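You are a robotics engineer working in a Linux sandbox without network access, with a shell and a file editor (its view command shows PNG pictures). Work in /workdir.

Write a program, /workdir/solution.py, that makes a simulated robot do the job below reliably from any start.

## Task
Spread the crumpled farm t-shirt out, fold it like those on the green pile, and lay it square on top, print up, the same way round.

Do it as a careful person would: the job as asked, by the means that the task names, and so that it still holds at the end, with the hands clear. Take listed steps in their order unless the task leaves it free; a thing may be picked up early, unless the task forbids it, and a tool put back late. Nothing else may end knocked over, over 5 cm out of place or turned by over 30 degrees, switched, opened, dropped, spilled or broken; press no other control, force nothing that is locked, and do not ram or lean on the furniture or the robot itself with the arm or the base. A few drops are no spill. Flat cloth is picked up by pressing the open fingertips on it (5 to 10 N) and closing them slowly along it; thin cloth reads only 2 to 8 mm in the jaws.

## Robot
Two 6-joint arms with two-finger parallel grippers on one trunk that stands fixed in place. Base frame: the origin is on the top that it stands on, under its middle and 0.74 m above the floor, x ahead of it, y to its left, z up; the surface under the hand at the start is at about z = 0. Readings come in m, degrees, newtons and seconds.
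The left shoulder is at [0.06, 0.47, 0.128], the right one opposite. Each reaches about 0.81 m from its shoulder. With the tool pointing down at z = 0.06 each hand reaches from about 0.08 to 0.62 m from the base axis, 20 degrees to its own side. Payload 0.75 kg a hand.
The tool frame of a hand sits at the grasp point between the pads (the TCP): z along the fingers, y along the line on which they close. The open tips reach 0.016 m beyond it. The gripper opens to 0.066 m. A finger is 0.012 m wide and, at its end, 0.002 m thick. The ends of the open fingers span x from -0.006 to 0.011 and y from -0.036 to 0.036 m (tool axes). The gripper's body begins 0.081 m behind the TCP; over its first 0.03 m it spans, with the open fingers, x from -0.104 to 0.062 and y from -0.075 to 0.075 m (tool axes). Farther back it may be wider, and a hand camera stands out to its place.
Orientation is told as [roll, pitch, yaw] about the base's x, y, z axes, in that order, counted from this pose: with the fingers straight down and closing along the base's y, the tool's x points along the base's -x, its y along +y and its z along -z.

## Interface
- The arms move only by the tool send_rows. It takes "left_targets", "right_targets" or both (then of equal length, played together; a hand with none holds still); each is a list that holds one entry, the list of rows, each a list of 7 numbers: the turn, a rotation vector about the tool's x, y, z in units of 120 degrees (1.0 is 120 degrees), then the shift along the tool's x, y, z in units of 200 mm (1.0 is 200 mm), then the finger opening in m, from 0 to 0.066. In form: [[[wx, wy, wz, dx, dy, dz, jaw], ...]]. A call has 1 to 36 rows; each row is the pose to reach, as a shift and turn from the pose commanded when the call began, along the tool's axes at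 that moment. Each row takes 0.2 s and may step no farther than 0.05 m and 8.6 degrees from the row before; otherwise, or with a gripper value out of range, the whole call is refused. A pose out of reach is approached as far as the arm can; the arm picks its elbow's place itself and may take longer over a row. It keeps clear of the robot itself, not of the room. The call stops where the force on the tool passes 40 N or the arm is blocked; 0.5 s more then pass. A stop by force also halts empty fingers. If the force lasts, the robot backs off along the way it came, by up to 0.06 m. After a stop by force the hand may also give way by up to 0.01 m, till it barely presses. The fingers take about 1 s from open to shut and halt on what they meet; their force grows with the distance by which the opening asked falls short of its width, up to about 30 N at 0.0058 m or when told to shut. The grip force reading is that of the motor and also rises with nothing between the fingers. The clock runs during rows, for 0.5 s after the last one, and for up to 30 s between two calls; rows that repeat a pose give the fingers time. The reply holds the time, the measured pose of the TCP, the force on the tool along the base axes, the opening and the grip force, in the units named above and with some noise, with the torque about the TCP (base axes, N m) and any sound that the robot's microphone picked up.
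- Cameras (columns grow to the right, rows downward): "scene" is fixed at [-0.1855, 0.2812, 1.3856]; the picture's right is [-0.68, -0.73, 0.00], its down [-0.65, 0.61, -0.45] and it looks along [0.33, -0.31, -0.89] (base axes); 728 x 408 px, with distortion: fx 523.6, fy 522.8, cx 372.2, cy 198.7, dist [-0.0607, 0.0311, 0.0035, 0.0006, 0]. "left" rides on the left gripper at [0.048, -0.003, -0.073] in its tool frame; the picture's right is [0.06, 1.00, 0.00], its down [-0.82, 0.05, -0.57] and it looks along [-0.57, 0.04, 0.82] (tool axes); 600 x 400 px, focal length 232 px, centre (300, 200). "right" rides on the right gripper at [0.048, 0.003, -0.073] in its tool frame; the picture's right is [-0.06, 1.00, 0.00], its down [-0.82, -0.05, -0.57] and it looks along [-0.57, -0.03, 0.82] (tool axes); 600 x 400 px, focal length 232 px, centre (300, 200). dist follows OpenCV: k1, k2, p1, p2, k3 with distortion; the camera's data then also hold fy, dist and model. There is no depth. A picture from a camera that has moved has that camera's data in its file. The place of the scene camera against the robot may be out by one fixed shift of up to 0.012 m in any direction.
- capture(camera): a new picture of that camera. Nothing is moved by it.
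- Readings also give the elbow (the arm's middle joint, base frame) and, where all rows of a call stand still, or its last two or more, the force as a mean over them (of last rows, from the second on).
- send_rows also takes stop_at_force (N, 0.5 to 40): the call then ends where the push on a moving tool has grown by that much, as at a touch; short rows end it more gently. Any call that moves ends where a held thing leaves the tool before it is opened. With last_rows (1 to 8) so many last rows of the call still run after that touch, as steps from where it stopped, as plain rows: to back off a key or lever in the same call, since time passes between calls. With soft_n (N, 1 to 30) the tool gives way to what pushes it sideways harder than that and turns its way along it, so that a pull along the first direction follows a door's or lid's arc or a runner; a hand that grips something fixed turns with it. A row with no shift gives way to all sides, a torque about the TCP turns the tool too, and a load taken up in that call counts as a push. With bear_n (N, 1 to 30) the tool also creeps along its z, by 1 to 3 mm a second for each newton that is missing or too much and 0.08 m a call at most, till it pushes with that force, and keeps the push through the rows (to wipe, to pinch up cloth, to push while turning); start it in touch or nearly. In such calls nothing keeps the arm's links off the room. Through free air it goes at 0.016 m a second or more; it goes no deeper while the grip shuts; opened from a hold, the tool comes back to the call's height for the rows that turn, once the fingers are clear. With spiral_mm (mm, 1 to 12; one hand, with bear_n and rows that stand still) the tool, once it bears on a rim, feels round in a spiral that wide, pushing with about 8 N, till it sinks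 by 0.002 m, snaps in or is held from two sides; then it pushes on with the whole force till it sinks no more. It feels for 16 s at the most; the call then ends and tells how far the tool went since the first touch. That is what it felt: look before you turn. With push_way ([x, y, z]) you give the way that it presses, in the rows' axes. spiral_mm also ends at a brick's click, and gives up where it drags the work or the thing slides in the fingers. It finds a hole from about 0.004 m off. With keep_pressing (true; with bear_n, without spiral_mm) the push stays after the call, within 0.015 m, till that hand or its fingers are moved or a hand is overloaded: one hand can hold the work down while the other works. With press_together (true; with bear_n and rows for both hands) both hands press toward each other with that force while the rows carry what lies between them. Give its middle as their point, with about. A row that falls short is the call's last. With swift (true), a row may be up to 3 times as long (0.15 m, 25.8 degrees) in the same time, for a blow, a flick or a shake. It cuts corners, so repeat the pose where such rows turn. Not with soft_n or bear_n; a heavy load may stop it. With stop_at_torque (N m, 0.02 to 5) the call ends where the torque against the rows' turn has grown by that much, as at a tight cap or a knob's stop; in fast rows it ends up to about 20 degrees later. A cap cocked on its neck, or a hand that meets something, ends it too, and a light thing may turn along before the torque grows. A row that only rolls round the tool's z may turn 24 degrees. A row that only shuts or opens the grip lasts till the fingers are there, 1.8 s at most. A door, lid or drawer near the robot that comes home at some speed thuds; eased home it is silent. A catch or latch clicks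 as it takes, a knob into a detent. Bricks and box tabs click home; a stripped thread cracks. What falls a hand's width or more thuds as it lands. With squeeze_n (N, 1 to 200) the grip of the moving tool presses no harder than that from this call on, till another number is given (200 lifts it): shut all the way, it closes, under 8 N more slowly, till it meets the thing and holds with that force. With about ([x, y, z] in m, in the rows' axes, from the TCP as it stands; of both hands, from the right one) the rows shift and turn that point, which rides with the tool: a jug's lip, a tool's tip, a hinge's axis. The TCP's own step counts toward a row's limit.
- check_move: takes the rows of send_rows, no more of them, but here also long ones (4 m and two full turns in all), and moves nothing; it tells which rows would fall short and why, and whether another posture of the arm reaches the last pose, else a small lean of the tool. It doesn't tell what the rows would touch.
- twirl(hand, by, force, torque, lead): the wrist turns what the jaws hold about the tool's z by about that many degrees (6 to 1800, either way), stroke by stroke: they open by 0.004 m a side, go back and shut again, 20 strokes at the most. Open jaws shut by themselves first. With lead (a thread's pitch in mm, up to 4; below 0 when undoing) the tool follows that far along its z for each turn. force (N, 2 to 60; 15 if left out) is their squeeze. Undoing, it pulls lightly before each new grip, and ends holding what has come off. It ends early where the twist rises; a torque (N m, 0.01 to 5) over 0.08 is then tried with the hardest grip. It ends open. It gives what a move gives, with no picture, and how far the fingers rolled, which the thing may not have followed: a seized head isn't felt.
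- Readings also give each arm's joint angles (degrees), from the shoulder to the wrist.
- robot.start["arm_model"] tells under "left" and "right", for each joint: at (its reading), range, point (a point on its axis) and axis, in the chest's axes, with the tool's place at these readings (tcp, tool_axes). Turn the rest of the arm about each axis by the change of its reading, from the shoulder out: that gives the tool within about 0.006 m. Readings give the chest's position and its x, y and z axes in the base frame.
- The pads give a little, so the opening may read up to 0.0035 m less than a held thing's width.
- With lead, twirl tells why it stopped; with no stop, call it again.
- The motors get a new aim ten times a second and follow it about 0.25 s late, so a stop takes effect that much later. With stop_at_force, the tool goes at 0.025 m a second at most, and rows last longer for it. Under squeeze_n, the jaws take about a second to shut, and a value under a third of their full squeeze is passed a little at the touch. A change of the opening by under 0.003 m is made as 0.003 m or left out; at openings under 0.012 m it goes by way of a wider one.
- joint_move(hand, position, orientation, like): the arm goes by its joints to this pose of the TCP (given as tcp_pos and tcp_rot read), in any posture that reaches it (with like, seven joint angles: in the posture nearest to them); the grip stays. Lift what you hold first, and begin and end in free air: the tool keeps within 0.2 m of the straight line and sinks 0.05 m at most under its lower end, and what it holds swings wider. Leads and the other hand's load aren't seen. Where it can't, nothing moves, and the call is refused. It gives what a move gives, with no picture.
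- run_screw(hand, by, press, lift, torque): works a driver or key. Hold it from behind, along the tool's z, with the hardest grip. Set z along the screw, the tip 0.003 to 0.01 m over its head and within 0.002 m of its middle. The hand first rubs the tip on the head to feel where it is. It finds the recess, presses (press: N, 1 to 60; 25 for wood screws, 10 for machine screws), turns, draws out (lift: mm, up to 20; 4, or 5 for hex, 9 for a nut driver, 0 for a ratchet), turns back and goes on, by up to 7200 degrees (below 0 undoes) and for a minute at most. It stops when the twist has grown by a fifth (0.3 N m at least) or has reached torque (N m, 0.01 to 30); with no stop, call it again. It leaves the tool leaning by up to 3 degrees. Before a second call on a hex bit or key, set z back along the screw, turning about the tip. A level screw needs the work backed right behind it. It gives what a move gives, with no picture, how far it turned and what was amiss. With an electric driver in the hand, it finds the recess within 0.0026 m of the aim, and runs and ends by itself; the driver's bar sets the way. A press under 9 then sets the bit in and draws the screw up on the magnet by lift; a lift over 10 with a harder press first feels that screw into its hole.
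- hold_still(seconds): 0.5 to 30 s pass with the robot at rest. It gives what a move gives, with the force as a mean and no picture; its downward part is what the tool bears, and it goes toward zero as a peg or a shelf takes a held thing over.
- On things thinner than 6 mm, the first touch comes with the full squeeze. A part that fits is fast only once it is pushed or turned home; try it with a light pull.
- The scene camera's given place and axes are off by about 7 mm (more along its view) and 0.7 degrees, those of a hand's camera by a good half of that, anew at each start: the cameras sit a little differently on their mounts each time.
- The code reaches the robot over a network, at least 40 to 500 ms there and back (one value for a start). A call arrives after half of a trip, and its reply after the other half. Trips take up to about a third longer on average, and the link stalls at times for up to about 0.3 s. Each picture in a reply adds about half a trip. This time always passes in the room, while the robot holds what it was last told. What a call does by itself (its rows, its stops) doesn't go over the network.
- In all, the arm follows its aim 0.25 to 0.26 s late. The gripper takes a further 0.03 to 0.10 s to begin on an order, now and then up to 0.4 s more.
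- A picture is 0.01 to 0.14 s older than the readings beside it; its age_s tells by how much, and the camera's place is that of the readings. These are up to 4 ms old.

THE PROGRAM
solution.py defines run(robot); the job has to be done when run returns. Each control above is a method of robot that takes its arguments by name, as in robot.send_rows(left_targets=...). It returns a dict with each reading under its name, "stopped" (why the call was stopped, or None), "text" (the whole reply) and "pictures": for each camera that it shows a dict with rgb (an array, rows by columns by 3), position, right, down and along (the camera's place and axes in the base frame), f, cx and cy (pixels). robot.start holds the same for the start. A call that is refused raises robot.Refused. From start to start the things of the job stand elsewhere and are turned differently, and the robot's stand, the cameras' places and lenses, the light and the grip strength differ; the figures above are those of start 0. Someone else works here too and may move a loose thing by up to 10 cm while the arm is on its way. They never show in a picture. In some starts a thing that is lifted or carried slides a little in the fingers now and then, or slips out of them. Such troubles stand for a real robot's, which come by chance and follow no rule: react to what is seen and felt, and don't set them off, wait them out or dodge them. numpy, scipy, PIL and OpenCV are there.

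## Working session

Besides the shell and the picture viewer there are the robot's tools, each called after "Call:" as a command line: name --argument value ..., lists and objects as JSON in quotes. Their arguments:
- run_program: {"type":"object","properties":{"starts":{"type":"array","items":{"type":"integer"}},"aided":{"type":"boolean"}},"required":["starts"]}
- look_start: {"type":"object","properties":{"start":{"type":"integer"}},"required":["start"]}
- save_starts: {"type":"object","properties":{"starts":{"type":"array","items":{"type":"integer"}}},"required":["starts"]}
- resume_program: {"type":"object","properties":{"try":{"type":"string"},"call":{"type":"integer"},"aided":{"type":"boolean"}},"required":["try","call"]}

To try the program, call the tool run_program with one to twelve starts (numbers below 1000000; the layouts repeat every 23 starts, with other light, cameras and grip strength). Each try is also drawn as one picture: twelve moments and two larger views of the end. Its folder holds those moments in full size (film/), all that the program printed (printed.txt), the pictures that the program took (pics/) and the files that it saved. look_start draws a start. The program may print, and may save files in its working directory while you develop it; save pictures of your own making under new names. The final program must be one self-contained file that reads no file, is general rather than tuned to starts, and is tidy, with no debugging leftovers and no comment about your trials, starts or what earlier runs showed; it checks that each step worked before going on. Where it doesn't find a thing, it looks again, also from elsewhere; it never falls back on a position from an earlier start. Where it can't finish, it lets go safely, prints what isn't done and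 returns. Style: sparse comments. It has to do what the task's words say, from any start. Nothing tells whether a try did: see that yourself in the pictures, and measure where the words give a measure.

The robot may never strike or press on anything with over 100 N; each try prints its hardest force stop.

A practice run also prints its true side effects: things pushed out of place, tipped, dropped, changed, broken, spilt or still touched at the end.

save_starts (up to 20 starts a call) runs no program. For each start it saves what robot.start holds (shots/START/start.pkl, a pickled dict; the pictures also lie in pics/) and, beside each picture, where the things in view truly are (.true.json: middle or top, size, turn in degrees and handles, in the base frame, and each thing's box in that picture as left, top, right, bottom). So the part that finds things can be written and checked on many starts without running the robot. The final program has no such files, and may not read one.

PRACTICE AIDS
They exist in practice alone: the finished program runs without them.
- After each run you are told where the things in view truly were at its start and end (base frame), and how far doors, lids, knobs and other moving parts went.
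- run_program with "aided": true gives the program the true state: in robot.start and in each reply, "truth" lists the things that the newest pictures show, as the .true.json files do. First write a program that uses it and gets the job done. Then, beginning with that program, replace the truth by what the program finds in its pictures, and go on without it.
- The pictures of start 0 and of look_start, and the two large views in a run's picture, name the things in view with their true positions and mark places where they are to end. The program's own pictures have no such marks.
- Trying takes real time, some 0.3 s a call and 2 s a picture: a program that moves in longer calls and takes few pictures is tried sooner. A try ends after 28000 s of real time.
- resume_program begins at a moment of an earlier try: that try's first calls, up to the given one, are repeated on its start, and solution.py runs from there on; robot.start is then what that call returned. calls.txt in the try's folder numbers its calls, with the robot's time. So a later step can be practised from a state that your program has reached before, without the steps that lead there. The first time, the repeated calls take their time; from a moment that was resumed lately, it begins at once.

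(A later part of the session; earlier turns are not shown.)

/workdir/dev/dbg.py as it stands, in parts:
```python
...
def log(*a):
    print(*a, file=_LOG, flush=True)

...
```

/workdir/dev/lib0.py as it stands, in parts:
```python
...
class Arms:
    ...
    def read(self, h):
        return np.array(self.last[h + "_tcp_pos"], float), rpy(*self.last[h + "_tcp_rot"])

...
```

```bash
cd /workdir; cat > res.py <<'EOF'
# res.py RUN out starts... : strip, packet, done per start
import sys,glob,cv2,numpy as np,re
run,out=sys.argv[1:3]; cols=[]
for s in sys.argv[3:]:
    d=f'runs/{run}_start{s}'; col=[]
    v=re.search(r'variant \d+ (.*)',open(d+'/log.txt').read()); v=re.sub(r"'\w+': |[{}']",'',v[1]) if v else ''
    for n,(r0,r1,c0,c1) in (('strip',(70,630,290,590)),('packet',(50,370,290,590)),('done',(340,660,640,940))):
        f=sorted(glob.glob(f'{d}/s*_{n}.jpg'))
        im=cv2.imread(f[-1])[r0:r1,c0:c1].copy() if f else np.zeros((r1-r0,c1-c0,3),np.uint8)
        col.append(im)
    im=np.vstack(col); cv2.putText(im,s+' '+v,(3,14),0,0.5,(0,0,160),1); cols.append(im)
im=np.hstack(cols); f=min(1,1860/im.shape[1]); cv2.imwrite(out,cv2.resize(im,None,fx=f,fy=f,interpolation=cv2.INTER_AREA))
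EOF
python3 res.py 015 v/a.jpg 12 18 21 14 19 22; python3 res.py 015 v/b.jpg 11 16 20 23;  for s in 7 8 11 12 14 16 18 19 20 21 22 23; do echo == $s; grep -E "^(state|trouble|STRIP|BACK|PACKET)|FLAT|still" runs/015_start$s/log.txt | sed 's/ True/T/g; s/False/F/g' | cut -c1-130 | tr '\n' '|'; echo; done
```

```text
== 7
state 0.15 238 0.0 None 0|state 0.66 218 0.92 [T F T T] 0|state 0.62 210 0.95 [T T T T] 0|trouble stopped in row 10 (left hand): the held thing left the tool; the commanded pose is now the measured one|state 0.35 158 0.0 None 0|state 0.59 213 0.93 [T F T T] 0|state 0.64 210 0.97 [T T T T] 0|trouble stopped in row 11 (left hand): the held thing left the tool; the commanded pose is now the measured one|state 0.93 180 0.94 [T T F T] 161|   FLAT 0.413 [[0.365, -0.192], [0.328, 0.245]]|state 0.64 218 0.95 [T F T T] 0|state 0.67 180 0.95 [T T T T] 0|
== 8
state 0.14 247 0.0 None 0|state 0.57 221 0.92 [T F T T] 0|state 0.63 209 0.94 [T T T T] 0|trouble stopped in row 8 (left hand): the force on the tool passed its limit at 40 N (the readings are from after the stop); the c|state 0.76 173 0.85 [F T T T] 0|state 0.4 214 0.79 [T T T T] 0|state 0.53 214 0.89 [T T T T] 0|state 0.63 149 0.93 [T T T T] 0|state 0.94 181 0.96 [T T F T] 202|   FLAT 0.425 [[0.349, -0.198], [0.33, 0.235]]|state 0.55 150 0.93 [T F T T] 0|
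== 11
state 0.11 195 0.0 None 0|state 0.71 216 0.94 [T F T T] 0|state 0.66 173 0.94 [T T T T] 0|state 0.95 182 0.95 [T T T F] 0|   FLAT 0.429 [[0.328, -0.243], [0.357, 0.209]]|STRIP [0.29  0.135] 1.4 [0.422 0.147] -0.211 0.212|PACKET [0.403 0.137] 0.1 [0.192 0.161] -0.096 0.098|
== 12
state 0.0 205 0.0 None 0|state 0.66 215 0.94 [T F T T] 0|state 0.67 172 0.93 [T T T T] 0|trouble stopped in row 3 (left hand): the held thing left the tool; the commanded pose is now the measured one|state 0.69 170 0.92 [T T T T] 0|state 0.97 180 0.96 [T T T T] 0|   FLAT 0.428 [[0.324, -0.244], [0.329, 0.249]]|trouble the cloth is not in the fingers|STRIP [0.312 0.145] -0.2 [0.417 0.156] -0.21 0.211|PACKET [0.442 0.142] -0.2 [0.209 0.179] -0.107 0.105|
== 14
state 0.15 245 0.0 None 0|state 0.67 212 0.9 [T F T T] 0|state 0.75 220 0.95 [T F T T] 188|state 0.64 207 0.95 [T T T T] 0|state 0.97 177 0.96 [T T T T] 208|   FLAT 0.426 [[0.325, -0.244], [0.333, 0.253]]|state 0.68 222 0.92 [T F T T] 0|state 0.65 206 0.96 [T T T T] 0|state 0.95 175 0.96 [T T T T] 0|   FLAT 0.415 [[0.326, -0.239], [0.327, 0.245]]|STRIP [0.298 0.155] -7.2 [0.409 0.143] -0.205 0.206|PACKET [0.43  0.151] -15.7 [0.199 0.161] -0.101 0.102|
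== 16
state 0.11 188 0.0 None 0|state 0.63 217 0.93 [T F T T] 0|state 0.64 210 0.96 [T T T T] 0|state 0.94 180 0.95 [T T F T] 0|   FLAT 0.423 [[0.341, -0.194], [0.323, 0.239]]|STRIP [0.294 0.145] -3.9 [0.41  0.157] -0.206 0.205|PACKET [0.397 0.15 ] -0.1 [0.199 0.166] -0.104 0.104|
== 18
state 0.11 173 0.0 None 0|state 0.53 226 0.89 [T F T T] 0|state 0.62 220 0.94 [T F T T] 44|state 0.64 202 0.95 [T T T T] 0|state 0.92 181 0.95 [T T F T] 200|   FLAT 0.428 [[0.356, -0.195], [0.344, 0.221]]|state 0.59 143 0.93 [T F T T] 0|state 0.65 170 0.94 [T T T T] 0|state 0.97 181 0.96 [T T T T] 0|   FLAT 0.425 [[0.331, -0.241], [0.334, 0.238]]|STRIP [0.375 0.128] -3.0 [0.411 0.155] -0.207 0.208|PACKET [0.495 0.125] -0.1 [0.208 0.179] -0.106 0.107|
== 19
state 0.11 168 0.0 None 0|state 0.47 228 0.84 [T F T T] 0|state 0.62 209 0.94 [T T T T] 0|state 0.87 180 0.91 [T T F T] 0|   FLAT 0.399 [[0.35, -0.192], [0.341, 0.214]]|STRIP [0.287 0.16 ] -1.3 [0.405 0.161] -0.207 0.204|PACKET [0.385 0.161] 2.2 [0.193 0.175] -0.099 0.106|
== 20
state 0.13 200 0.0 None 0|state 0.65 218 0.94 [T F T T] 0|state 0.64 208 0.96 [T T T T] 0|state 0.95 180 0.96 [T T T T] 0|   FLAT 0.417 [[0.319, -0.24], [0.324, 0.247]]|STRIP [0.343 0.152] -0.5 [0.405 0.151] -0.204 0.211|PACKET [0.459 0.146] -4.5 [0.188 0.156] -0.096 0.098|
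== 21
state 0.15 244 0.0 None 0|state 0.53 223 0.89 [T F T T] 0|state 0.64 213 0.95 [T T T T] 0|state 0.93 178 0.95 [T T F T] 0|   FLAT 0.418 [[0.35, -0.19], [0.322, 0.246]]|STRIP [0.319 0.157] 1.4 [0.423 0.143] -0.213 0.213|PACKET [0.447 0.161] -1.7 [0.207 0.175] -0.105 0.107|
== 22
state 0.0 172 0.0 None 0|state 0.61 214 0.96 [T F T T] 0|state 0.64 211 0.94 [T T T T] 0|state 0.95 180 0.95 [T T T F] 0|   FLAT 0.429 [[0.324, -0.24], [0.347, 0.212]]|STRIP [0.351 0.135] -4.8 [0.401 0.145] -0.202 0.218|PACKET [0.492 0.129] -3.5 [0.199 0.167] -0.102 0.102|trouble the cloth is not in the fingers|
== 23
state 0.11 177 0.0 None 0|state 0.64 216 0.92 [T F T T] 0|state 0.61 206 0.94 [T T T T] 0|state 0.93 178 0.95 [T T F T] 0|   FLAT 0.423 [[0.337, -0.191], [0.328, 0.242]]|STRIP [0.288 0.154] -4.1 [0.408 0.156] -0.205 0.21|PACKET [0.4   0.149] -9.8 [0.189 0.179] -0.096 0.101|
```

View /workdir/v/a.jpg

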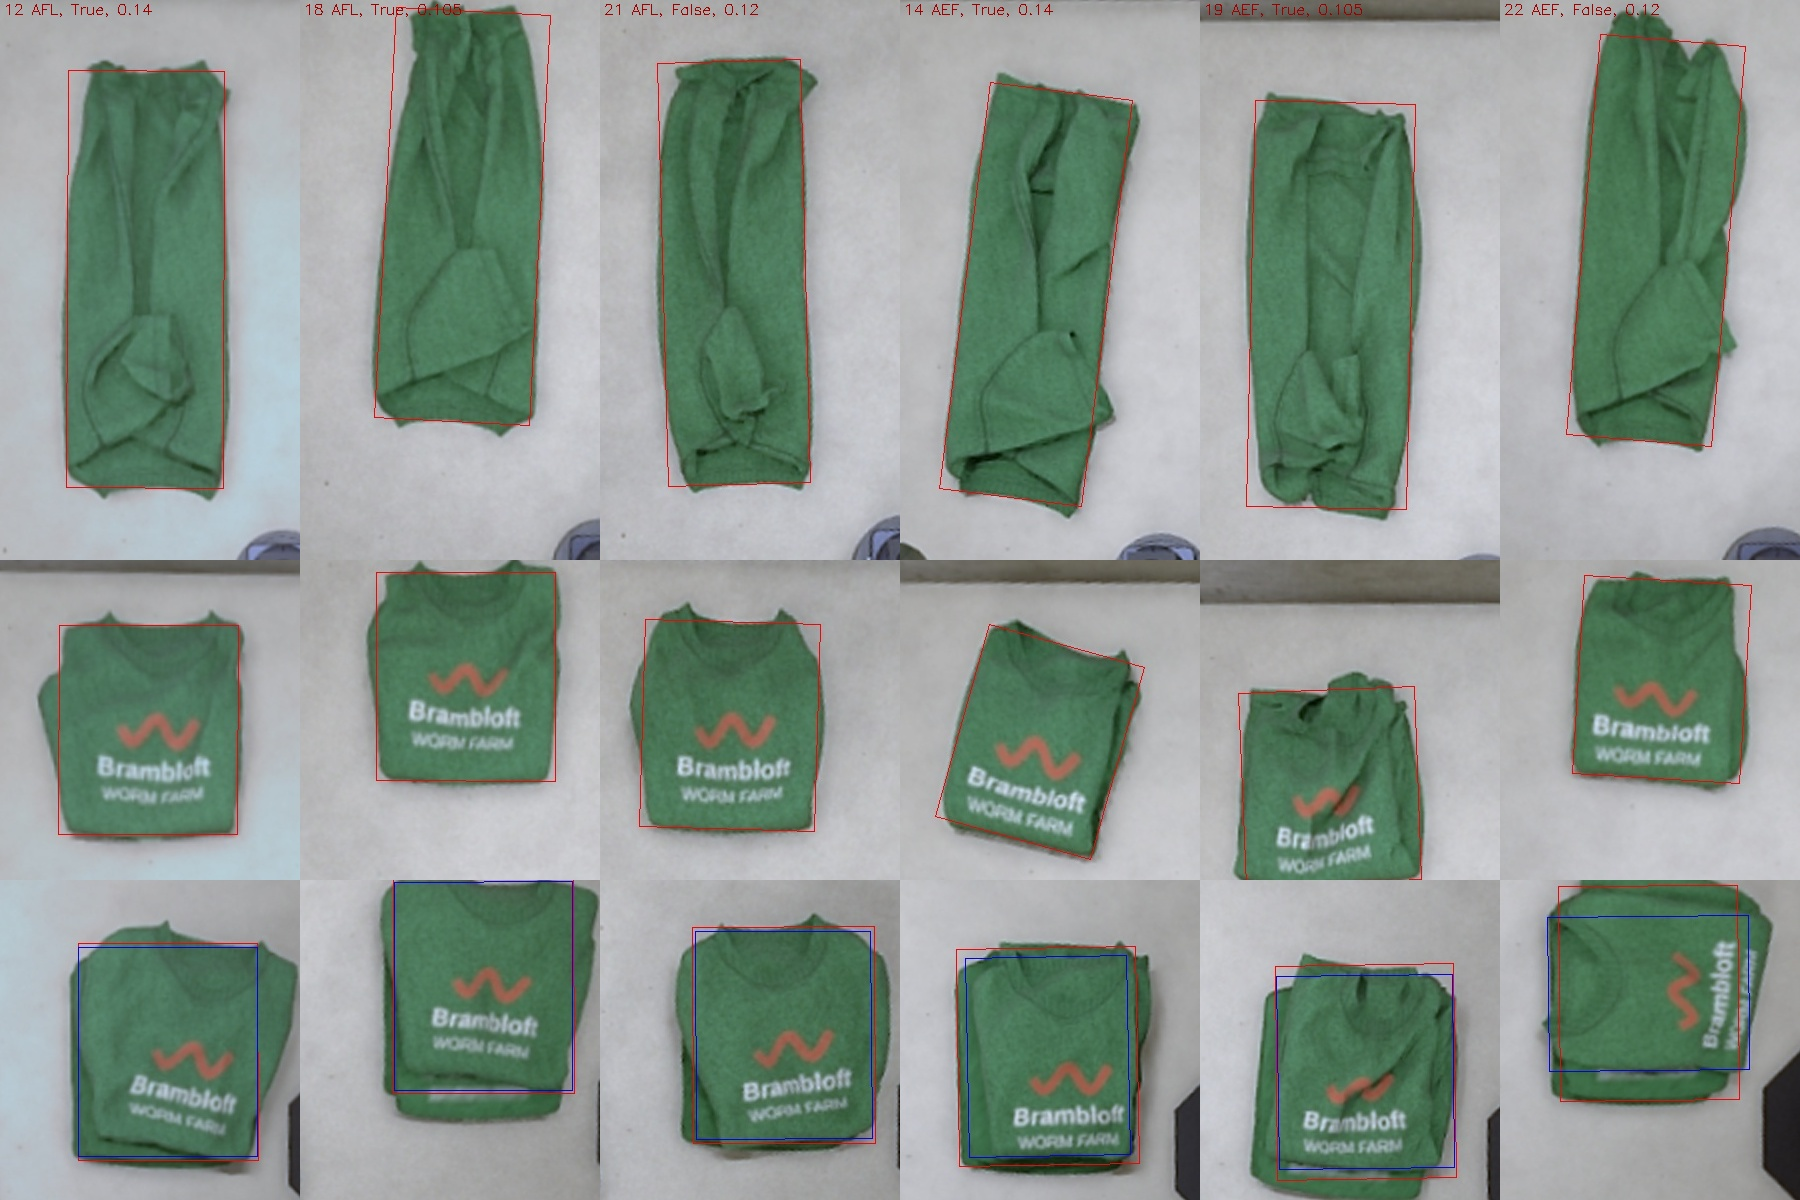

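View /workdir/v/b.jpg

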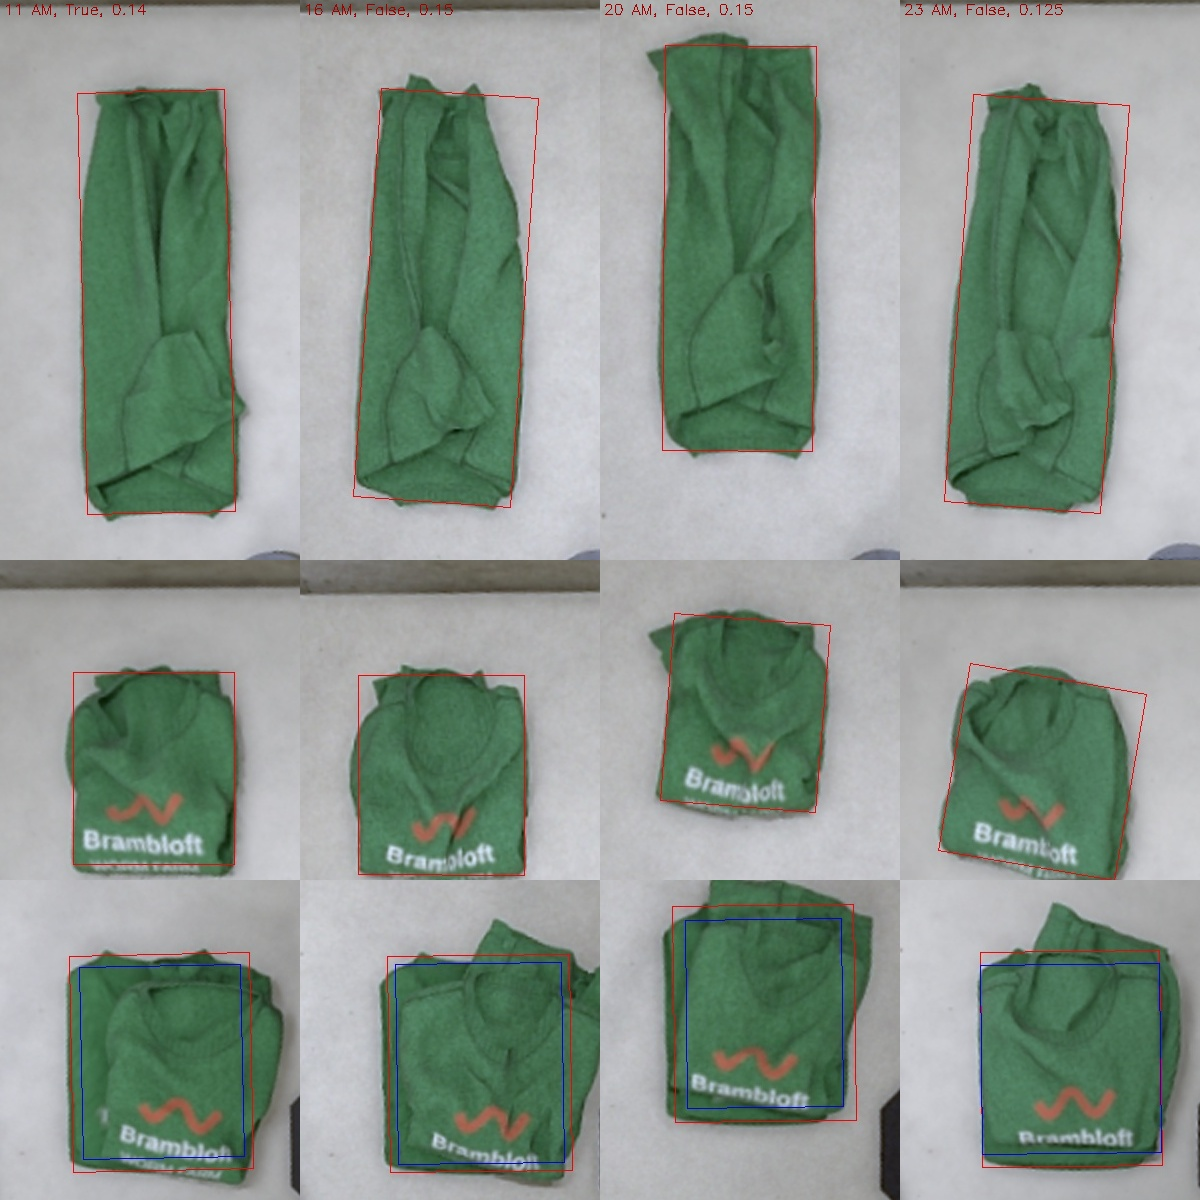

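```bash
cd /workdir; ls; cat build.sh; wc -l dev/*.py
```

```text
build.sh
dev
mont.py
pics
res.py
runs
setvar.py
sheet.py
shots
solution.py
start0
util.py
v
#!/bin/bash
cd /workdir; cat dev/a_arms.py dev/b_view.py dev/c_hands.py dev/d_shape.py dev/dbg.py "$@" > solution.py
   220 dev/a_arms.py
   280 dev/a_base.py
   135 dev/b_hands.py
    96 dev/b_view.py
   177 dev/c_hands.py
   167 dev/c_hands_e7.py
   115 dev/d_shape.py
    51 dev/dbg.py
   418 dev/e10.py
    47 dev/e2.py
    64 dev/e3.py
    87 dev/e4.py
    88 dev/e5.py
   158 dev/e6.py
   269 dev/e7.py
   334 dev/e8.py
   410 dev/e9.py
    39 dev/fake.py
    87 dev/lib0.py
  3242 total
```

```bash
cd /workdir; cat dev/e10.py
```

```text
MID = 0.14
HALF = 0.076
LOOP = 0.024
SIDE_OF = {"left": 1, "right": -1}

def shirt_mask(W, z=0.004):
    W.look(z)
    m = W.view.cloth & ~W.pile
    lab, n = ndimage.label(grown(grown(m, -0.003), 0.003))
    return lab == 1 + np.argmax(np.bincount(lab.ravel())[1:])

def mark(W, name, extra=(), lines=()):
    snap(W.view, name, [], list(lines) + [np.array([t[0], t[0] + 0.04 * t[1]]) for t in extra])

def boxline(f, half):
    return f.table(np.array([[1, 1], [1, -1], [-1, -1], [-1, 1], [1, 1]]) * half)

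def tip_grip(W, h, t, inset=0.013, opening=0.045, yaw=None, slack=45):
    yaw = heading(t[1]) if yaw is None else yaw
    for s in (slack, 90):
        g = W.grip(h, t[0] + inset * t[1], [yaw, yaw + 180], s, opening)
        if g.room > 0.002: break
    g.inward = t[1]
    return g

def edge_grip(W, h, edge, inward, yaws, bite=0.017, opening=0.036, slack=0, dip=0):
    return W.grip(h, edge + (bite - opening / 2) * inward, yaws, slack, opening, opening / 2 * inward, dip * inward)

def pinch_sides(W, edges, yaw, thick=0.0, **k):
    A = W.arms
    inward = unit(edges["left"] - edges["right"])
    yaws = [heading(inward) - 90 + yaw]
    r = W.pinch(edge_grip(W, "right", edges["right"], inward, yaws, **k), thick)
    if length(edges["left"] - edges["right"]) < 0.25:
        p = A.aim["right"]
        A.go({"right": pose(p[:2] - 0.005 * inward, p[2] + 0.004, lean=max(p[LEAN], 28))})
    return length(W.pinch(edge_grip(W, "left", edges["left"], -inward, yaws, **k), thick) - r)

def pair(x, d, y=MID):
    return {h: np.array([x, y + s * d / 2]) for h, s in SIDE_OF.items()}

def both(W, places, z, **k):
    return {h: W.at(h, places[h], z, **{n: v[h] if isinstance(v, dict) else v for n, v in k.items()}) for h in HANDS}

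def stretch_lay(W, tl, tr, d, top, sleeves=False):
    A = W.arms
    W.pinch(tip_grip(W, "right", tr)); W.pinch(tip_grip(W, "left", tl))
    yaw = {"left": np.clip(A.aim["left"][YAW], -110, 20), "right": np.clip(A.aim["right"][YAW], 40, 130)}
    y = 0.115 if sleeves else MID
    A.go({h: W.drawn_back(h, 0.12) for h in HANDS}, both(W, pair(0.25, d, y), 0.4, lean=20, yaw=yaw))
    while d < top:
        d += 0.02
        A.go(both(W, pair(0.25, d, y), 0.4))
        F = (A.now["right_force"][1] - A.now["left_force"][1]) / 2
        if F > 5.2:
            d -= 0.02
            break
    log(f"   STRETCH d={d:.3f}")
    W.check(HANDS)
    if sleeves:
        A.go(both(W, pair(0.12, d, y), 0.41), {"left": pose(), "rows": 4}, step=0.033)
        A.go(*W.lay(pair(0.12, d, y), pair(W.wall - 0.115, d, MID), 0.38), step=0.1, swift=True)
    else:
        A.go(both(W, pair(0.16, d), 0.39), {"left": pose(), "rows": 4}, *W.lay(pair(0.16, d), pair(0.46, d), 0.28), step=0.033)
    W.let_go(HANDS); W.park()

def hem_lay(W, cl, cr):
    A = W.arms
    up = -left_of(unit(cl - cr))
    pinch_sides(W, {"left": cl + 0.016 * up, "right": cr + 0.016 * up}, 180, slack=8)
    d, x0, x1 = 0.315, 0.065, W.wall - 0.112
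    half = {"left": -90, "right": 90}
    A.go({h: pose(z=0.12) for h in HANDS}, both(W, pair(0.25, d - 0.02), 0.475, lean=20, side=0, yaw=half))
    A.go(both(W, pair(x0, d), 0.475), {"left": pose(), "rows": 4}, step=0.033)
    log("   HEMGAP", round(A.measured("left")[1] - A.measured("right")[1], 3), (A.now["right_force"][1] - A.now["left_force"][1]) / 2)
    A.go(*W.lay(pair(x0, d), pair(x1, d), 0.41, yaw={h: ([0.87, 1], [half[h], 0.1 * half[h]]) for h in HANDS}), step=0.11, swift=True)
    W.let_go(HANDS, 0.03, {h: [0, 0.02 * s] for h, s in SIDE_OF.items()}); W.park()

def draw_out(W, g):
    A = W.arms
    W.pinch(g)
    a, b = np.array([0.35, 0.52]), np.array([0.35, -0.02])
    legs = W.lay({"left": a}, {"left": b}, 0.48, lean={"left": ([0, 1], [50, 0])})
    A.go({"left": W.drawn_back("left", 0.15)}, {"left": W.at("left", (0.33, 0.33), 0.45, lean=30, yaw=-40)}, {"left": W.at("left", a, 0.58, lean=60)}, {"left": pose(), "rows": 5}, *legs, step=0.042)
    W.let_go(["left"]); W.park()
    T = tips(shirt_mask(W))
    tr, tl = min(T, key=lambda t: length(t[0] - b)), max(T, key=lambda t: length(t[0] - b))
    mark(W, "line", [tl, tr])
    stretch_lay(W, tl, tr, min(length(tl[0] - tr[0]) - 0.01, 0.48), 0.53)

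def spread(W):
    shapes = FoldedShapes()
    for k in range(9):
        try:
            m = shirt_mask(W); T = tips(m); ring = outline(m)
            frame, fit = fit_flat(m, range(160, 201, 10))
            q, C, clear = shapes.fit(m)
            log("state", round(fit, 2), round(frame.angle), round(q, 2), clear, (W.view.orange & m).sum())
            first = lobes(m)
            if fit > 0.77 and abs(wrap(frame.angle - 180)) < 20:
                mark(W, "flat", [], [frame.table(np.vstack([SHIRT, SHIRT[:1]]))])
                uv = frame.own(ring)
                middle = uv[abs(uv[:, 1]) < 0.1, 0]
                long = np.percentile(middle, 90) - np.percentile(middle, 30)
                ends = [outermost(frame, m, s, 0.27, 0.39) for s in (-1, 1)]
                log("   FLAT", long.round(3), np.round(ends, 3).tolist())
                sleeves = [(frame.table(e), -s * frame.across) for e, s in zip(ends, (-1, 1))]
                if (W.view.orange & m).sum() > 30:
                    first = sleeves
                elif fit > 0.86 and long > 0.395 and min(abs(e[1]) for e in ends) > 0.183 or k > 5:
                    return frame
                else:
                    stretch_lay(W, *sleeves, min(0.43, length(ends[0] - ends[1]) + 0.01), 0.465, True)
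                    continue
            elif q > 0.82:
                near = [min(T, key=lambda t: length(t[0] - c)) for c in C]
                for i in HEM:
                    if length(near[i][0] - C[i]) > 0.025:
                        near[i] = ring[length(ring - C[i]).argmin()], unit(GRID[m].mean(0) - C[i]), 90
                err = np.array([length(t[0] - c) for t, c in zip(near, C)])
                edge = np.linspace(near[0][0], near[1][0], 9)
                straight = cKDTree(ring).query(edge)[0].max() < 0.025 and 0.25 < length(edge[0] - edge[-1]) < 0.35
                log("err", np.round(err, 3), straight)
                two = HEM if clear[HEM].all() and err[HEM].max() < 0.05 and straight else SLEEVES if clear[SLEEVES].all() and err[SLEEVES].max() < 0.07 else None
                if two:
                    tl, tr = sorted([near[i] for i in two], key=lambda t: -t[0][1])
                    mark(W, "laid", [tl, tr], shapes.parts)
                    hem_lay(W, tl[0], tr[0]) if two is HEM else stretch_lay(W, tl, tr, 0.43, 0.465, True)
                    continue
                first = [near[i] for i in (2, 3, 0, 1) if clear[i] and err[i] < 0.03] + first
            t = next(t for t in first if tip_grip(W, "left", t).room > 0)
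            mark(W, "heap", [t])
            draw_out(W, tip_grip(W, "left", t))
        except Trouble as e:
            recover(W, e)

def outermost(frame, m, side, u0, u1, slant=0.0):
    uv = frame.own(outline(m)); uv = uv[(uv[:, 0] > u0) & (uv[:, 0] < u1)]
    return uv[(side * uv[:, 1] + slant * uv[:, 0]).argmax()]

def recover(W, e):
    log("trouble", e)
    A = W.arms
    moves = (lambda: A.go({h: pose(jaw=0.04) for h in HANDS}, exact=True),
             lambda: A.go({h: pose(A.aim[h][:2] + 0.03 * outward(h, A.aim[h]) * (length(A.aim[h][:2] - SHOULDER[h][:2]) < 0.25), max(A.aim[h][2], 0.09) + 0.02) for h in HANDS}, anyway=True),
             lambda: W.park(["left"]), lambda: W.park(["right"]), W.park)
    for move in moves:
        try: move()
        except Trouble as e: log("   still", e)

def safely(W, f, *a, **k):
    try:
        f(W, *a, **k)
        return True
    except Trouble as e:
        recover(W, e)

def free_edges(W):
    """Points of the cloth's outline that border on bare table."""
    labels, n = ndimage.label(grown(grown(W.view.cloth & ~W.pile, -0.003), 0.003))
    ring = np.vstack([outline(labels == i) for i in 1 + np.flatnonzero(np.bincount(labels.ravel())[1:] > 150)])
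    c, r = np.round(to_cell(ring)).astype(int).T
    return ring[~grown(W.view.dark | ~W.view.seen | W.pile, 0.008)[r, c]]

def follow(frame, before, points, side):
    """The frame, moved along with the half of the outline that is not being folded."""
    kept = frame.own(before)
    tree = cKDTree(kept[side * kept[:, 1] < 0.06])
    q = [*frame.table([0.25, 0]), frame.angle]
    def moved(q): return Frame(q[:2] - 0.25 * direction(q[2]), q[2])
    for scale in (0.015, 0.004):
        uv = moved(q).own(points)
        use = side * uv[:, 1] < 0.045
        weight = np.interp(uv[use, 0], [0.1, 0.3], [0.5, 1])
        q = optimize.least_squares(lambda q: weight * tree.query(moved(q).own(points[use]))[0], q, x_scale=[0.01, 0.01, 2], loss="cauchy", f_scale=scale).x
    return moved(q)

def edge_at(frame, points, side, u0, u1):
    uv = frame.own(points) * [1, side]
    v = uv[(uv[:, 0] > u0) & (uv[:, 0] < u1) & (uv[:, 1] > 0.04), 1]
    return np.median(v) if len(v) > 4 else np.nan

def profile(name, frame, points, side):
    log("   PROFILE", name, side, frame.origin.round(3), round(frame.angle, 1), ' '.join('%4.0f' % (1000 * edge_at(frame, points, side, u - 0.015, u + 0.015)) for u in (0.03, 0.1, 0.17, 0.22, 0.27, 0.32, 0.37)))

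def carry_over(W, g, end):
    A, h = W.arms, "left"
    W.pinch(g)
    way, reach = unit(end - g.xy), length(end - g.xy)
    out = outward(h, g.xy + W.shift[h])
    first = g.pose[LEAN] * out + g.pose[SIDE] * left_of(out)
    legs = []
    for a in np.radians(np.arange(30, 181, 30)):
        t = (1 - np.cos(a)) / 2
        legs.append({h: W.at(h, g.xy + t * reach * way, 0.02 + 0.014 * t + 0.38 * reach * np.sin(a), toward=(1 - t) * first - t * 40 * way)})
    A.go(*legs, step=0.03)
    W.check([h])
    return way

def guide(frame):
    return [frame.table([[0, -HALF], [0.43, -HALF], [0.43, HALF], [0, HALF], [0, -HALF]])]

def fold_sleeve(W, frame, side, m):
    A, h, out = W.arms, "left", side * frame.across
    uv = outermost(frame, m, side, 0.27, 0.37)
    log("   sleeve", side, uv.round(3))
    if abs(uv[1]) < HALF + 0.02: return
    g = tip_grip(W, h, (frame.table(uv), -out), inset=0.009, opening=0.034, slack=16)
    carry_over(W, g, frame.table([uv[0] + 0.012, side * (2 * HALF - abs(uv[1]) + 0.048 + 0.01 * side)]))
    for k in range(2):
        W.look(0.007); points = free_edges(W)
        now = follow(frame, outline(m), points, side)
        profile("held", now, points, side); mark(W, "held", [], guide(now))
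        more = edge_at(now, points, side, 0.27, 0.39) - HALF
        if not more > 0.006 or k: break
        p, by = A.aim[h].copy(), -min(1.8 * more, 0.05) * out
        A.go({h: pose(p[:2] + 0.3 * by, 0.06)}, {h: pose(p[:2] + by, 0.055)}, {h: pose(p[:2] + by, p[2])}, step=0.02)
    W.let_go([h], 0.026, {h: -0.016 * out}); W.park([h])

def fold_hem(W, frame, side, m):
    h, out = "left", side * frame.across
    uv = outermost(frame, m, side, -0.03, 0.08, -0.6)
    log("   hem", side, uv.round(3))
    if abs(uv[1]) < HALF + 0.012: return
    g = edge_grip(W, h, frame.table(uv) - 0.012 * out, frame.along, [frame.angle - 270], slack=24)
    carry_over(W, g, frame.table([0.02, side * (2 * HALF - 0.156 + 0.02 + 0.014 * side)]))
    W.let_go([h], 0.026, {h: -0.016 * out}); W.park([h])

def fold_rest(W, frame, side, m):
    h, out = "left", side * frame.across
    uv = outermost(frame, m, side, -0.03, 0.42)
    if abs(uv[1]) < HALF + 0.035: return True
    log("   rest", side, uv.round(3))
    g = tip_grip(W, h, (frame.table(uv), -out), inset=0.009, opening=0.034, slack=16)
    carry_over(W, g, frame.table([uv[0], side * (2 * HALF - abs(uv[1]) + 0.009)]))
    W.let_go([h], 0.026, {h: -0.016 * out}); W.park([h])

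def side_folds(W, frame):
    m = shirt_mask(W, 0.007)
    for side in (1, -1):
        for f in (fold_sleeve, fold_hem, fold_rest):
            try:
                if f(W, frame, side, m): continue
            except Trouble as e:
                recover(W, e)
            before, m = outline(m), shirt_mask(W, 0.007)
            frame = follow(frame, before, outline(m), side)
            profile(f.__name__, frame, outline(m), side); mark(W, "fold", [], guide(frame))
    profile("strip", frame, outline(m), 1)
    return frame

def side_edges(m, box, u):
    uv = box.own(outline(m)); band = uv[abs(uv[:, 0] - u) < 0.008]
    if not (band[:, 1] > 0).any() or not (band[:, 1] < 0).any(): raise Trouble("the edges are not in view")
    return {h: box.table([u, np.median(band[s * band[:, 1] > 0, 1])]) for h, s in SIDE_OF.items()}

def find_pile(W):
    return fit_box(View(W.view.pic, 0.02).cloth & View(W.view.pic, 0.031).cloth & W.pile)

def end_at(m, box, sign, v=0.0, width=0.05):
    uv = box.own(outline(m)); u = uv[(abs(uv[:, 1] - v) < width) & (sign * uv[:, 0] > 0), 0]
    if len(u) < 3: raise Trouble("the end is not in view")
    return sign * np.percentile(sign * u, 70)

def settle_shift(W, h, xy):
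    W.shift[h] = W.arms.measured(h)[:2] - xy

def take_sides(W, m, box, sign, gap, thick, bite=0.018, opening=0.036):
    A = W.arms
    u = end_at(m, box, sign) - sign * gap
    edges = side_edges(m, box, u)
    if sign < 0:
        A.go({"left": W.at("left", edges["left"] + [0.08, 0.14], 0.15, yaw=-100, lean=0), "right": W.at("right", edges["right"] + [0.05, -0.02], 0.13, yaw=100, lean=10)})
    inward = unit(edges["left"] - edges["right"])
    got = {}
    for h in ("right", "left"):
        got[h] = W.pinch(edge_grip(W, h, edges[h], -SIDE_OF[h] * inward, [heading(inward) + 90 * -sign], bite, opening, 8, 4), thick)
        settle_shift(W, h, got[h])
        if h == "right":
            p = A.aim[h]; A.go({h: pose(p[:2] - 0.005 * inward, p[2] + 0.004, lean=max(p[LEAN], 28))})
    return {h: box.own(got[h]) for h in HANDS}

def take_end(W, m, box, sign, thick, bite=0.033, opening=0.052):
    A = W.arms
    edges = side_edges(m, box, end_at(m, box, sign) - sign * 0.035)
    mid = box.own((edges["left"] + edges["right"]) / 2)[1]
    got = {}
    for h in ("right", "left"):
        s = SIDE_OF[h]
        edge = box.table([end_at(m, box, sign, mid + 0.04 * s, 0.015), mid + 0.052 * s])
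        got[h] = W.pinch(edge_grip(W, h, edge, -sign * box.along, [box.angle + (78 if sign < 0 else 90) * s], bite, opening, 0), thick)
        settle_shift(W, h, got[h])
        if h == "right":
            p = A.aim[h]; A.go({h: pose(z=p[2] + 0.004, lean=max(p[LEAN], 22))})
    return {h: box.own(got[h]) for h in HANDS}

def take_middle(W, m, box, sign, thick, bite=0.03, opening=0.05):
    edges = side_edges(m, box, end_at(m, box, sign) - sign * 0.035)
    mid = box.own((edges["left"] + edges["right"]) / 2)[1]
    edge = box.table([end_at(m, box, sign, mid, 0.02), mid])
    got = W.pinch(edge_grip(W, "left", edge, -sign * box.along, [box.angle - 90], bite, opening, 0), thick)
    settle_shift(W, "left", got)
    return {"left": box.own(got)}

def turn_over(W, box, got, gap, to, kind, fast, reach, late=False, across=None):
    """Carries the pinched end over to `to` along the box; `reach` is the cloth between the grips and the fold."""
    A = W.arms
    hands = {h: s * (len(got) - 1) for h, s in SIDE_OF.items() if h in got}
    u0, v = np.mean([got[h] for h in hands], 0)
    v1 = v if across is None else across
    d = got["left"][1] - got["right"][1] + (0.026 if kind == "side" else 0.014) if len(got) > 1 else 0
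    sign = np.sign(to - u0)
    yaw0 = {h: A.aim[h][YAW] for h in hands}
    yaw1 = {h: box.angle + (0 if kind == "side" else 90 * s if s else -90) for h, s in hands.items()}
    def leg(t, z, rolled, inward=32 if kind == "side" else 20, **k):
        ahead = 18 * t if kind == "side" else 0 if len(got) > 1 else (-30 if sign < 0 else 0) * sign * t
        leg = {h: W.at(h, box.table([u0 + t * (to - u0), v + t * (v1 - v) + s * d / 2]), z, yaw=yaw0[h] + rolled * (yaw1[h] - yaw0[h]),
                       toward=-s * inward * box.across + ahead * box.along) for h, s in hands.items()}
        for h in hands: leg[h][2] += 0.03 * length(leg[h][:2] - SHOULDER[h][:2]) * (0.4 if t > 0.95 else 1)
        return {**leg, **k}
    back = np.clip(box.table([u0 - gap, v])[0] - (W.wall - 0.52), 0, 0.06)
    u0, to = u0 - back, to - back
    A.go(leg(0, 0.028, 0), step=0.03)
    W.check(hands)
    top = reach + 0.005
    way = [(0.15, 0.6 * top), (0.42, top), (0.68, 0.86 * top), (0.86, 0.52 * top), (0.95, 0.055)]
    rolled = [0.09, 0.19, 0.29, 0.39, 0.49] if (fast or late) and kind == "side" else [0.2, 0.45, 0.7, 0.88, 1.0]
    t0 = A.now["clock"]
    A.go(*[leg(t, z, r) for (t, z), r in zip(way, rolled)], **(dict(step=0.138, swift=True) if fast else dict(step=0.045)))
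    log("   FLIGHT", round(A.now["clock"] - t0, 1), "gap", round(d, 3), [W.lag(h).round(3) for h in hands])
    if rolled[-1] < 1:
        A.go(leg(0.97, 0.048, 1))
    last = leg(1, 0.036, 1)
    for h in hands: last[h][:3] += W.lag(h).clip(-0.012, 0.012) * [1, 1, 0.5]
    A.go(last, step=0.02)
    W.check(hands)
    W.look(0.02); mark(W, "over")
    W.let_go(hands, 0.03, {h: 0.022 * s * box.across if kind == "side" else 0.02 * sign * box.along for h, s in hands.items()}); W.park(hands)

def seen_box(W, name, z):
    m = shirt_mask(W, z); box, half = fit_box(m)
    log(name, box.origin.round(3), round(box.angle, 1), (2 * half).round(3), end_at(m, box, -1).round(3), end_at(m, box, 1).round(3))
    mark(W, name.lower(), [], [boxline(box, half)])
    return m, box

def half_fold(W):
    kind = V["kind"]
    m, box = seen_box(W, "STRIP", 0.007)
    neck, hem = end_at(m, box, -1), end_at(m, box, 1)
    got = take_end(W, m, box, -1, 0.006) if kind == "AEF" else take_middle(W, m, box, -1, 0.006, 0.038, 0.057) if kind == "AM" else take_sides(W, m, box, -1, 0.042, 0.006)
    gap = np.mean([got[h][0] for h in got]) - neck
    across = box.own(sum(side_edges(m, box, hem - 0.06).values()) / 2)[1]
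    turn_over(W, box, got, gap, neck + 0.452 - gap, "side" if kind == "AFL" else "end", True, 0.226 - gap, across=across)
    seen_box(W, "PACKET", 0.012)

def logo(W, z, near, reach=0.075):
    found = View(W.view.pic, z).orange & (length(GRID - near) < reach)
    return GRID[found].mean(0) if found.sum() > 40 else None

def transfer(W):
    A = W.arms
    m = shirt_mask(W, 0.012); box, half = fit_box(m)
    pile, size = find_pile(W)
    log("PILE", pile.origin.round(3), round(pile.angle, 1), (2 * size).round(3))
    spot = logo(W, 0.022, box.origin)
    spot = None if spot is None else box.own(spot)
    u = 0.022 - half[0]
    edges = side_edges(m, box, u + 0.004)
    edges = {h: e - 0.004 * box.along for h, e in edges.items()}
    v = box.own((edges["left"] + edges["right"]) / 2)[1]
    d = pinch_sides(W, edges, 0, 0.016, bite=0.025, opening=0.042, slack=8, dip=14) + 0.012
    fix = np.zeros(2)
    def held(f, z, sag=0.0, **k):
        leg = both(W, {h: f.table([u, v + s * d / 2]) + fix for h, s in SIDE_OF.items()}, z, yaw=f.angle, side=0, **k)
        leg["left"][2] += 0.022 * sag; leg["right"][2] += 0.007 * sag
        return leg
    def seen(name, f, z):
        W.look(z); mark(W, name, [], [boxline(pile, size), boxline(f, half)])
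        now = None if spot is None else logo(W, z, f.table(spot), 0.065)
        off = np.zeros(2) if now is None else now - f.table(spot)
        log("   SEEN", name, off.round(3), [W.lag(h).round(3) for h in HANDS])
        return off
    ahead = max(box.own(pile.origin)[0] * -1, size[0] + half[0] + 0.03)
    start = Frame(pile.table([min(ahead, W.wall - 0.03 - half[0] - pile.origin[0]), 0]), pile.angle)
    z = 0.04
    mid = Frame([start.origin[0], (box.origin[1] + start.origin[1]) / 2], pile.angle)
    A.go(held(box, z, lean=28), held(mid, z + 0.003, lean=30), held(start, z + 0.006, lean={"left": 42, "right": 15}), step=0.025)
    W.check(HANDS)
    fix -= [1, 0.7] * seen("slid", start, 0.022).clip(-0.025, 0.025)
    def on(short): return Frame(pile.table([short, 0]), pile.angle)
    def over(past): return on(size[0] - past - u)
    high = V["high"]
    A.go(held(over(-0.02), high, 1), held(over(0.055 + 0.6 * (high - 0.042)), high, 1, lean={"left": 42, "right": 0}), held(on(0.025), 0.08, 0.7, lean={"left": 42, "right": -14}),
         **(dict(step=0.135, swift=True) if V["swift"] else dict(step=0.045)))
    seen("short", on(0.025), 0.062)
    last = held(on(0), 0.066, lean={"left": 42, "right": -20})
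    last["left"][2] += W.lag("left")[2].clip(0, 0.015); last["right"][2] += 0.008
    last["right"][1] = max(last["right"][1], -0.322)
    A.go(last, step=0.015)
    seen("there", on(0), 0.062)
    p = A.aim["right"].copy(); q = A.aim["left"].copy()
    A.go({"left": pose(q[:2] + 0.01 * pile.across, jaw=0.03), "right": pose(jaw=0.03), "rows": 4}, {"left": pose(q[:2] + 0.02 * pile.across, q[2] + 0.003), "right": pose(z=p[2] + 0.012), "rows": 3}, exact=True)
    A.go({"left": pose(q[:2] + 0.04 * pile.across, q[2] + 0.04), "right": pose(p[:2] + [0.012, 0.003], p[2] + 0.045)}, {"left": pose(q[:2] + [0.06, 0.08], 0.16), "right": pose(p[:2] + [0.1, 0], 0.15)}, anyway=True); W.park()
    seen("done", on(0), 0.055)

V = {}
def run(robot):
    robot = Spy(robot)
    W = Worker(robot); A = W.arms
    pm = [m for m in W.view.pieces() if GRID[m][:, 1].mean() < -0.1][0]
    W.pile = grown(pm, 0.006)
    k = variant(robot)
    V.update(kind=("AFL", "AEF", "AM")[k % 3], swift=k in (0, 1, 2, 3, 4, 6, 7), high=(0.105, 0.105, 0.14, 0.14, 0.14, 0.15, 0.105, 0.105, 0.15, 0.12, 0.12, 0.125)[k])
    log("variant", k, V)
    frame = spread(W)
    if frame:
        side_folds(W, frame)
        safely(W, half_fold) and (safely(W, transfer) or safely(W, transfer))
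```

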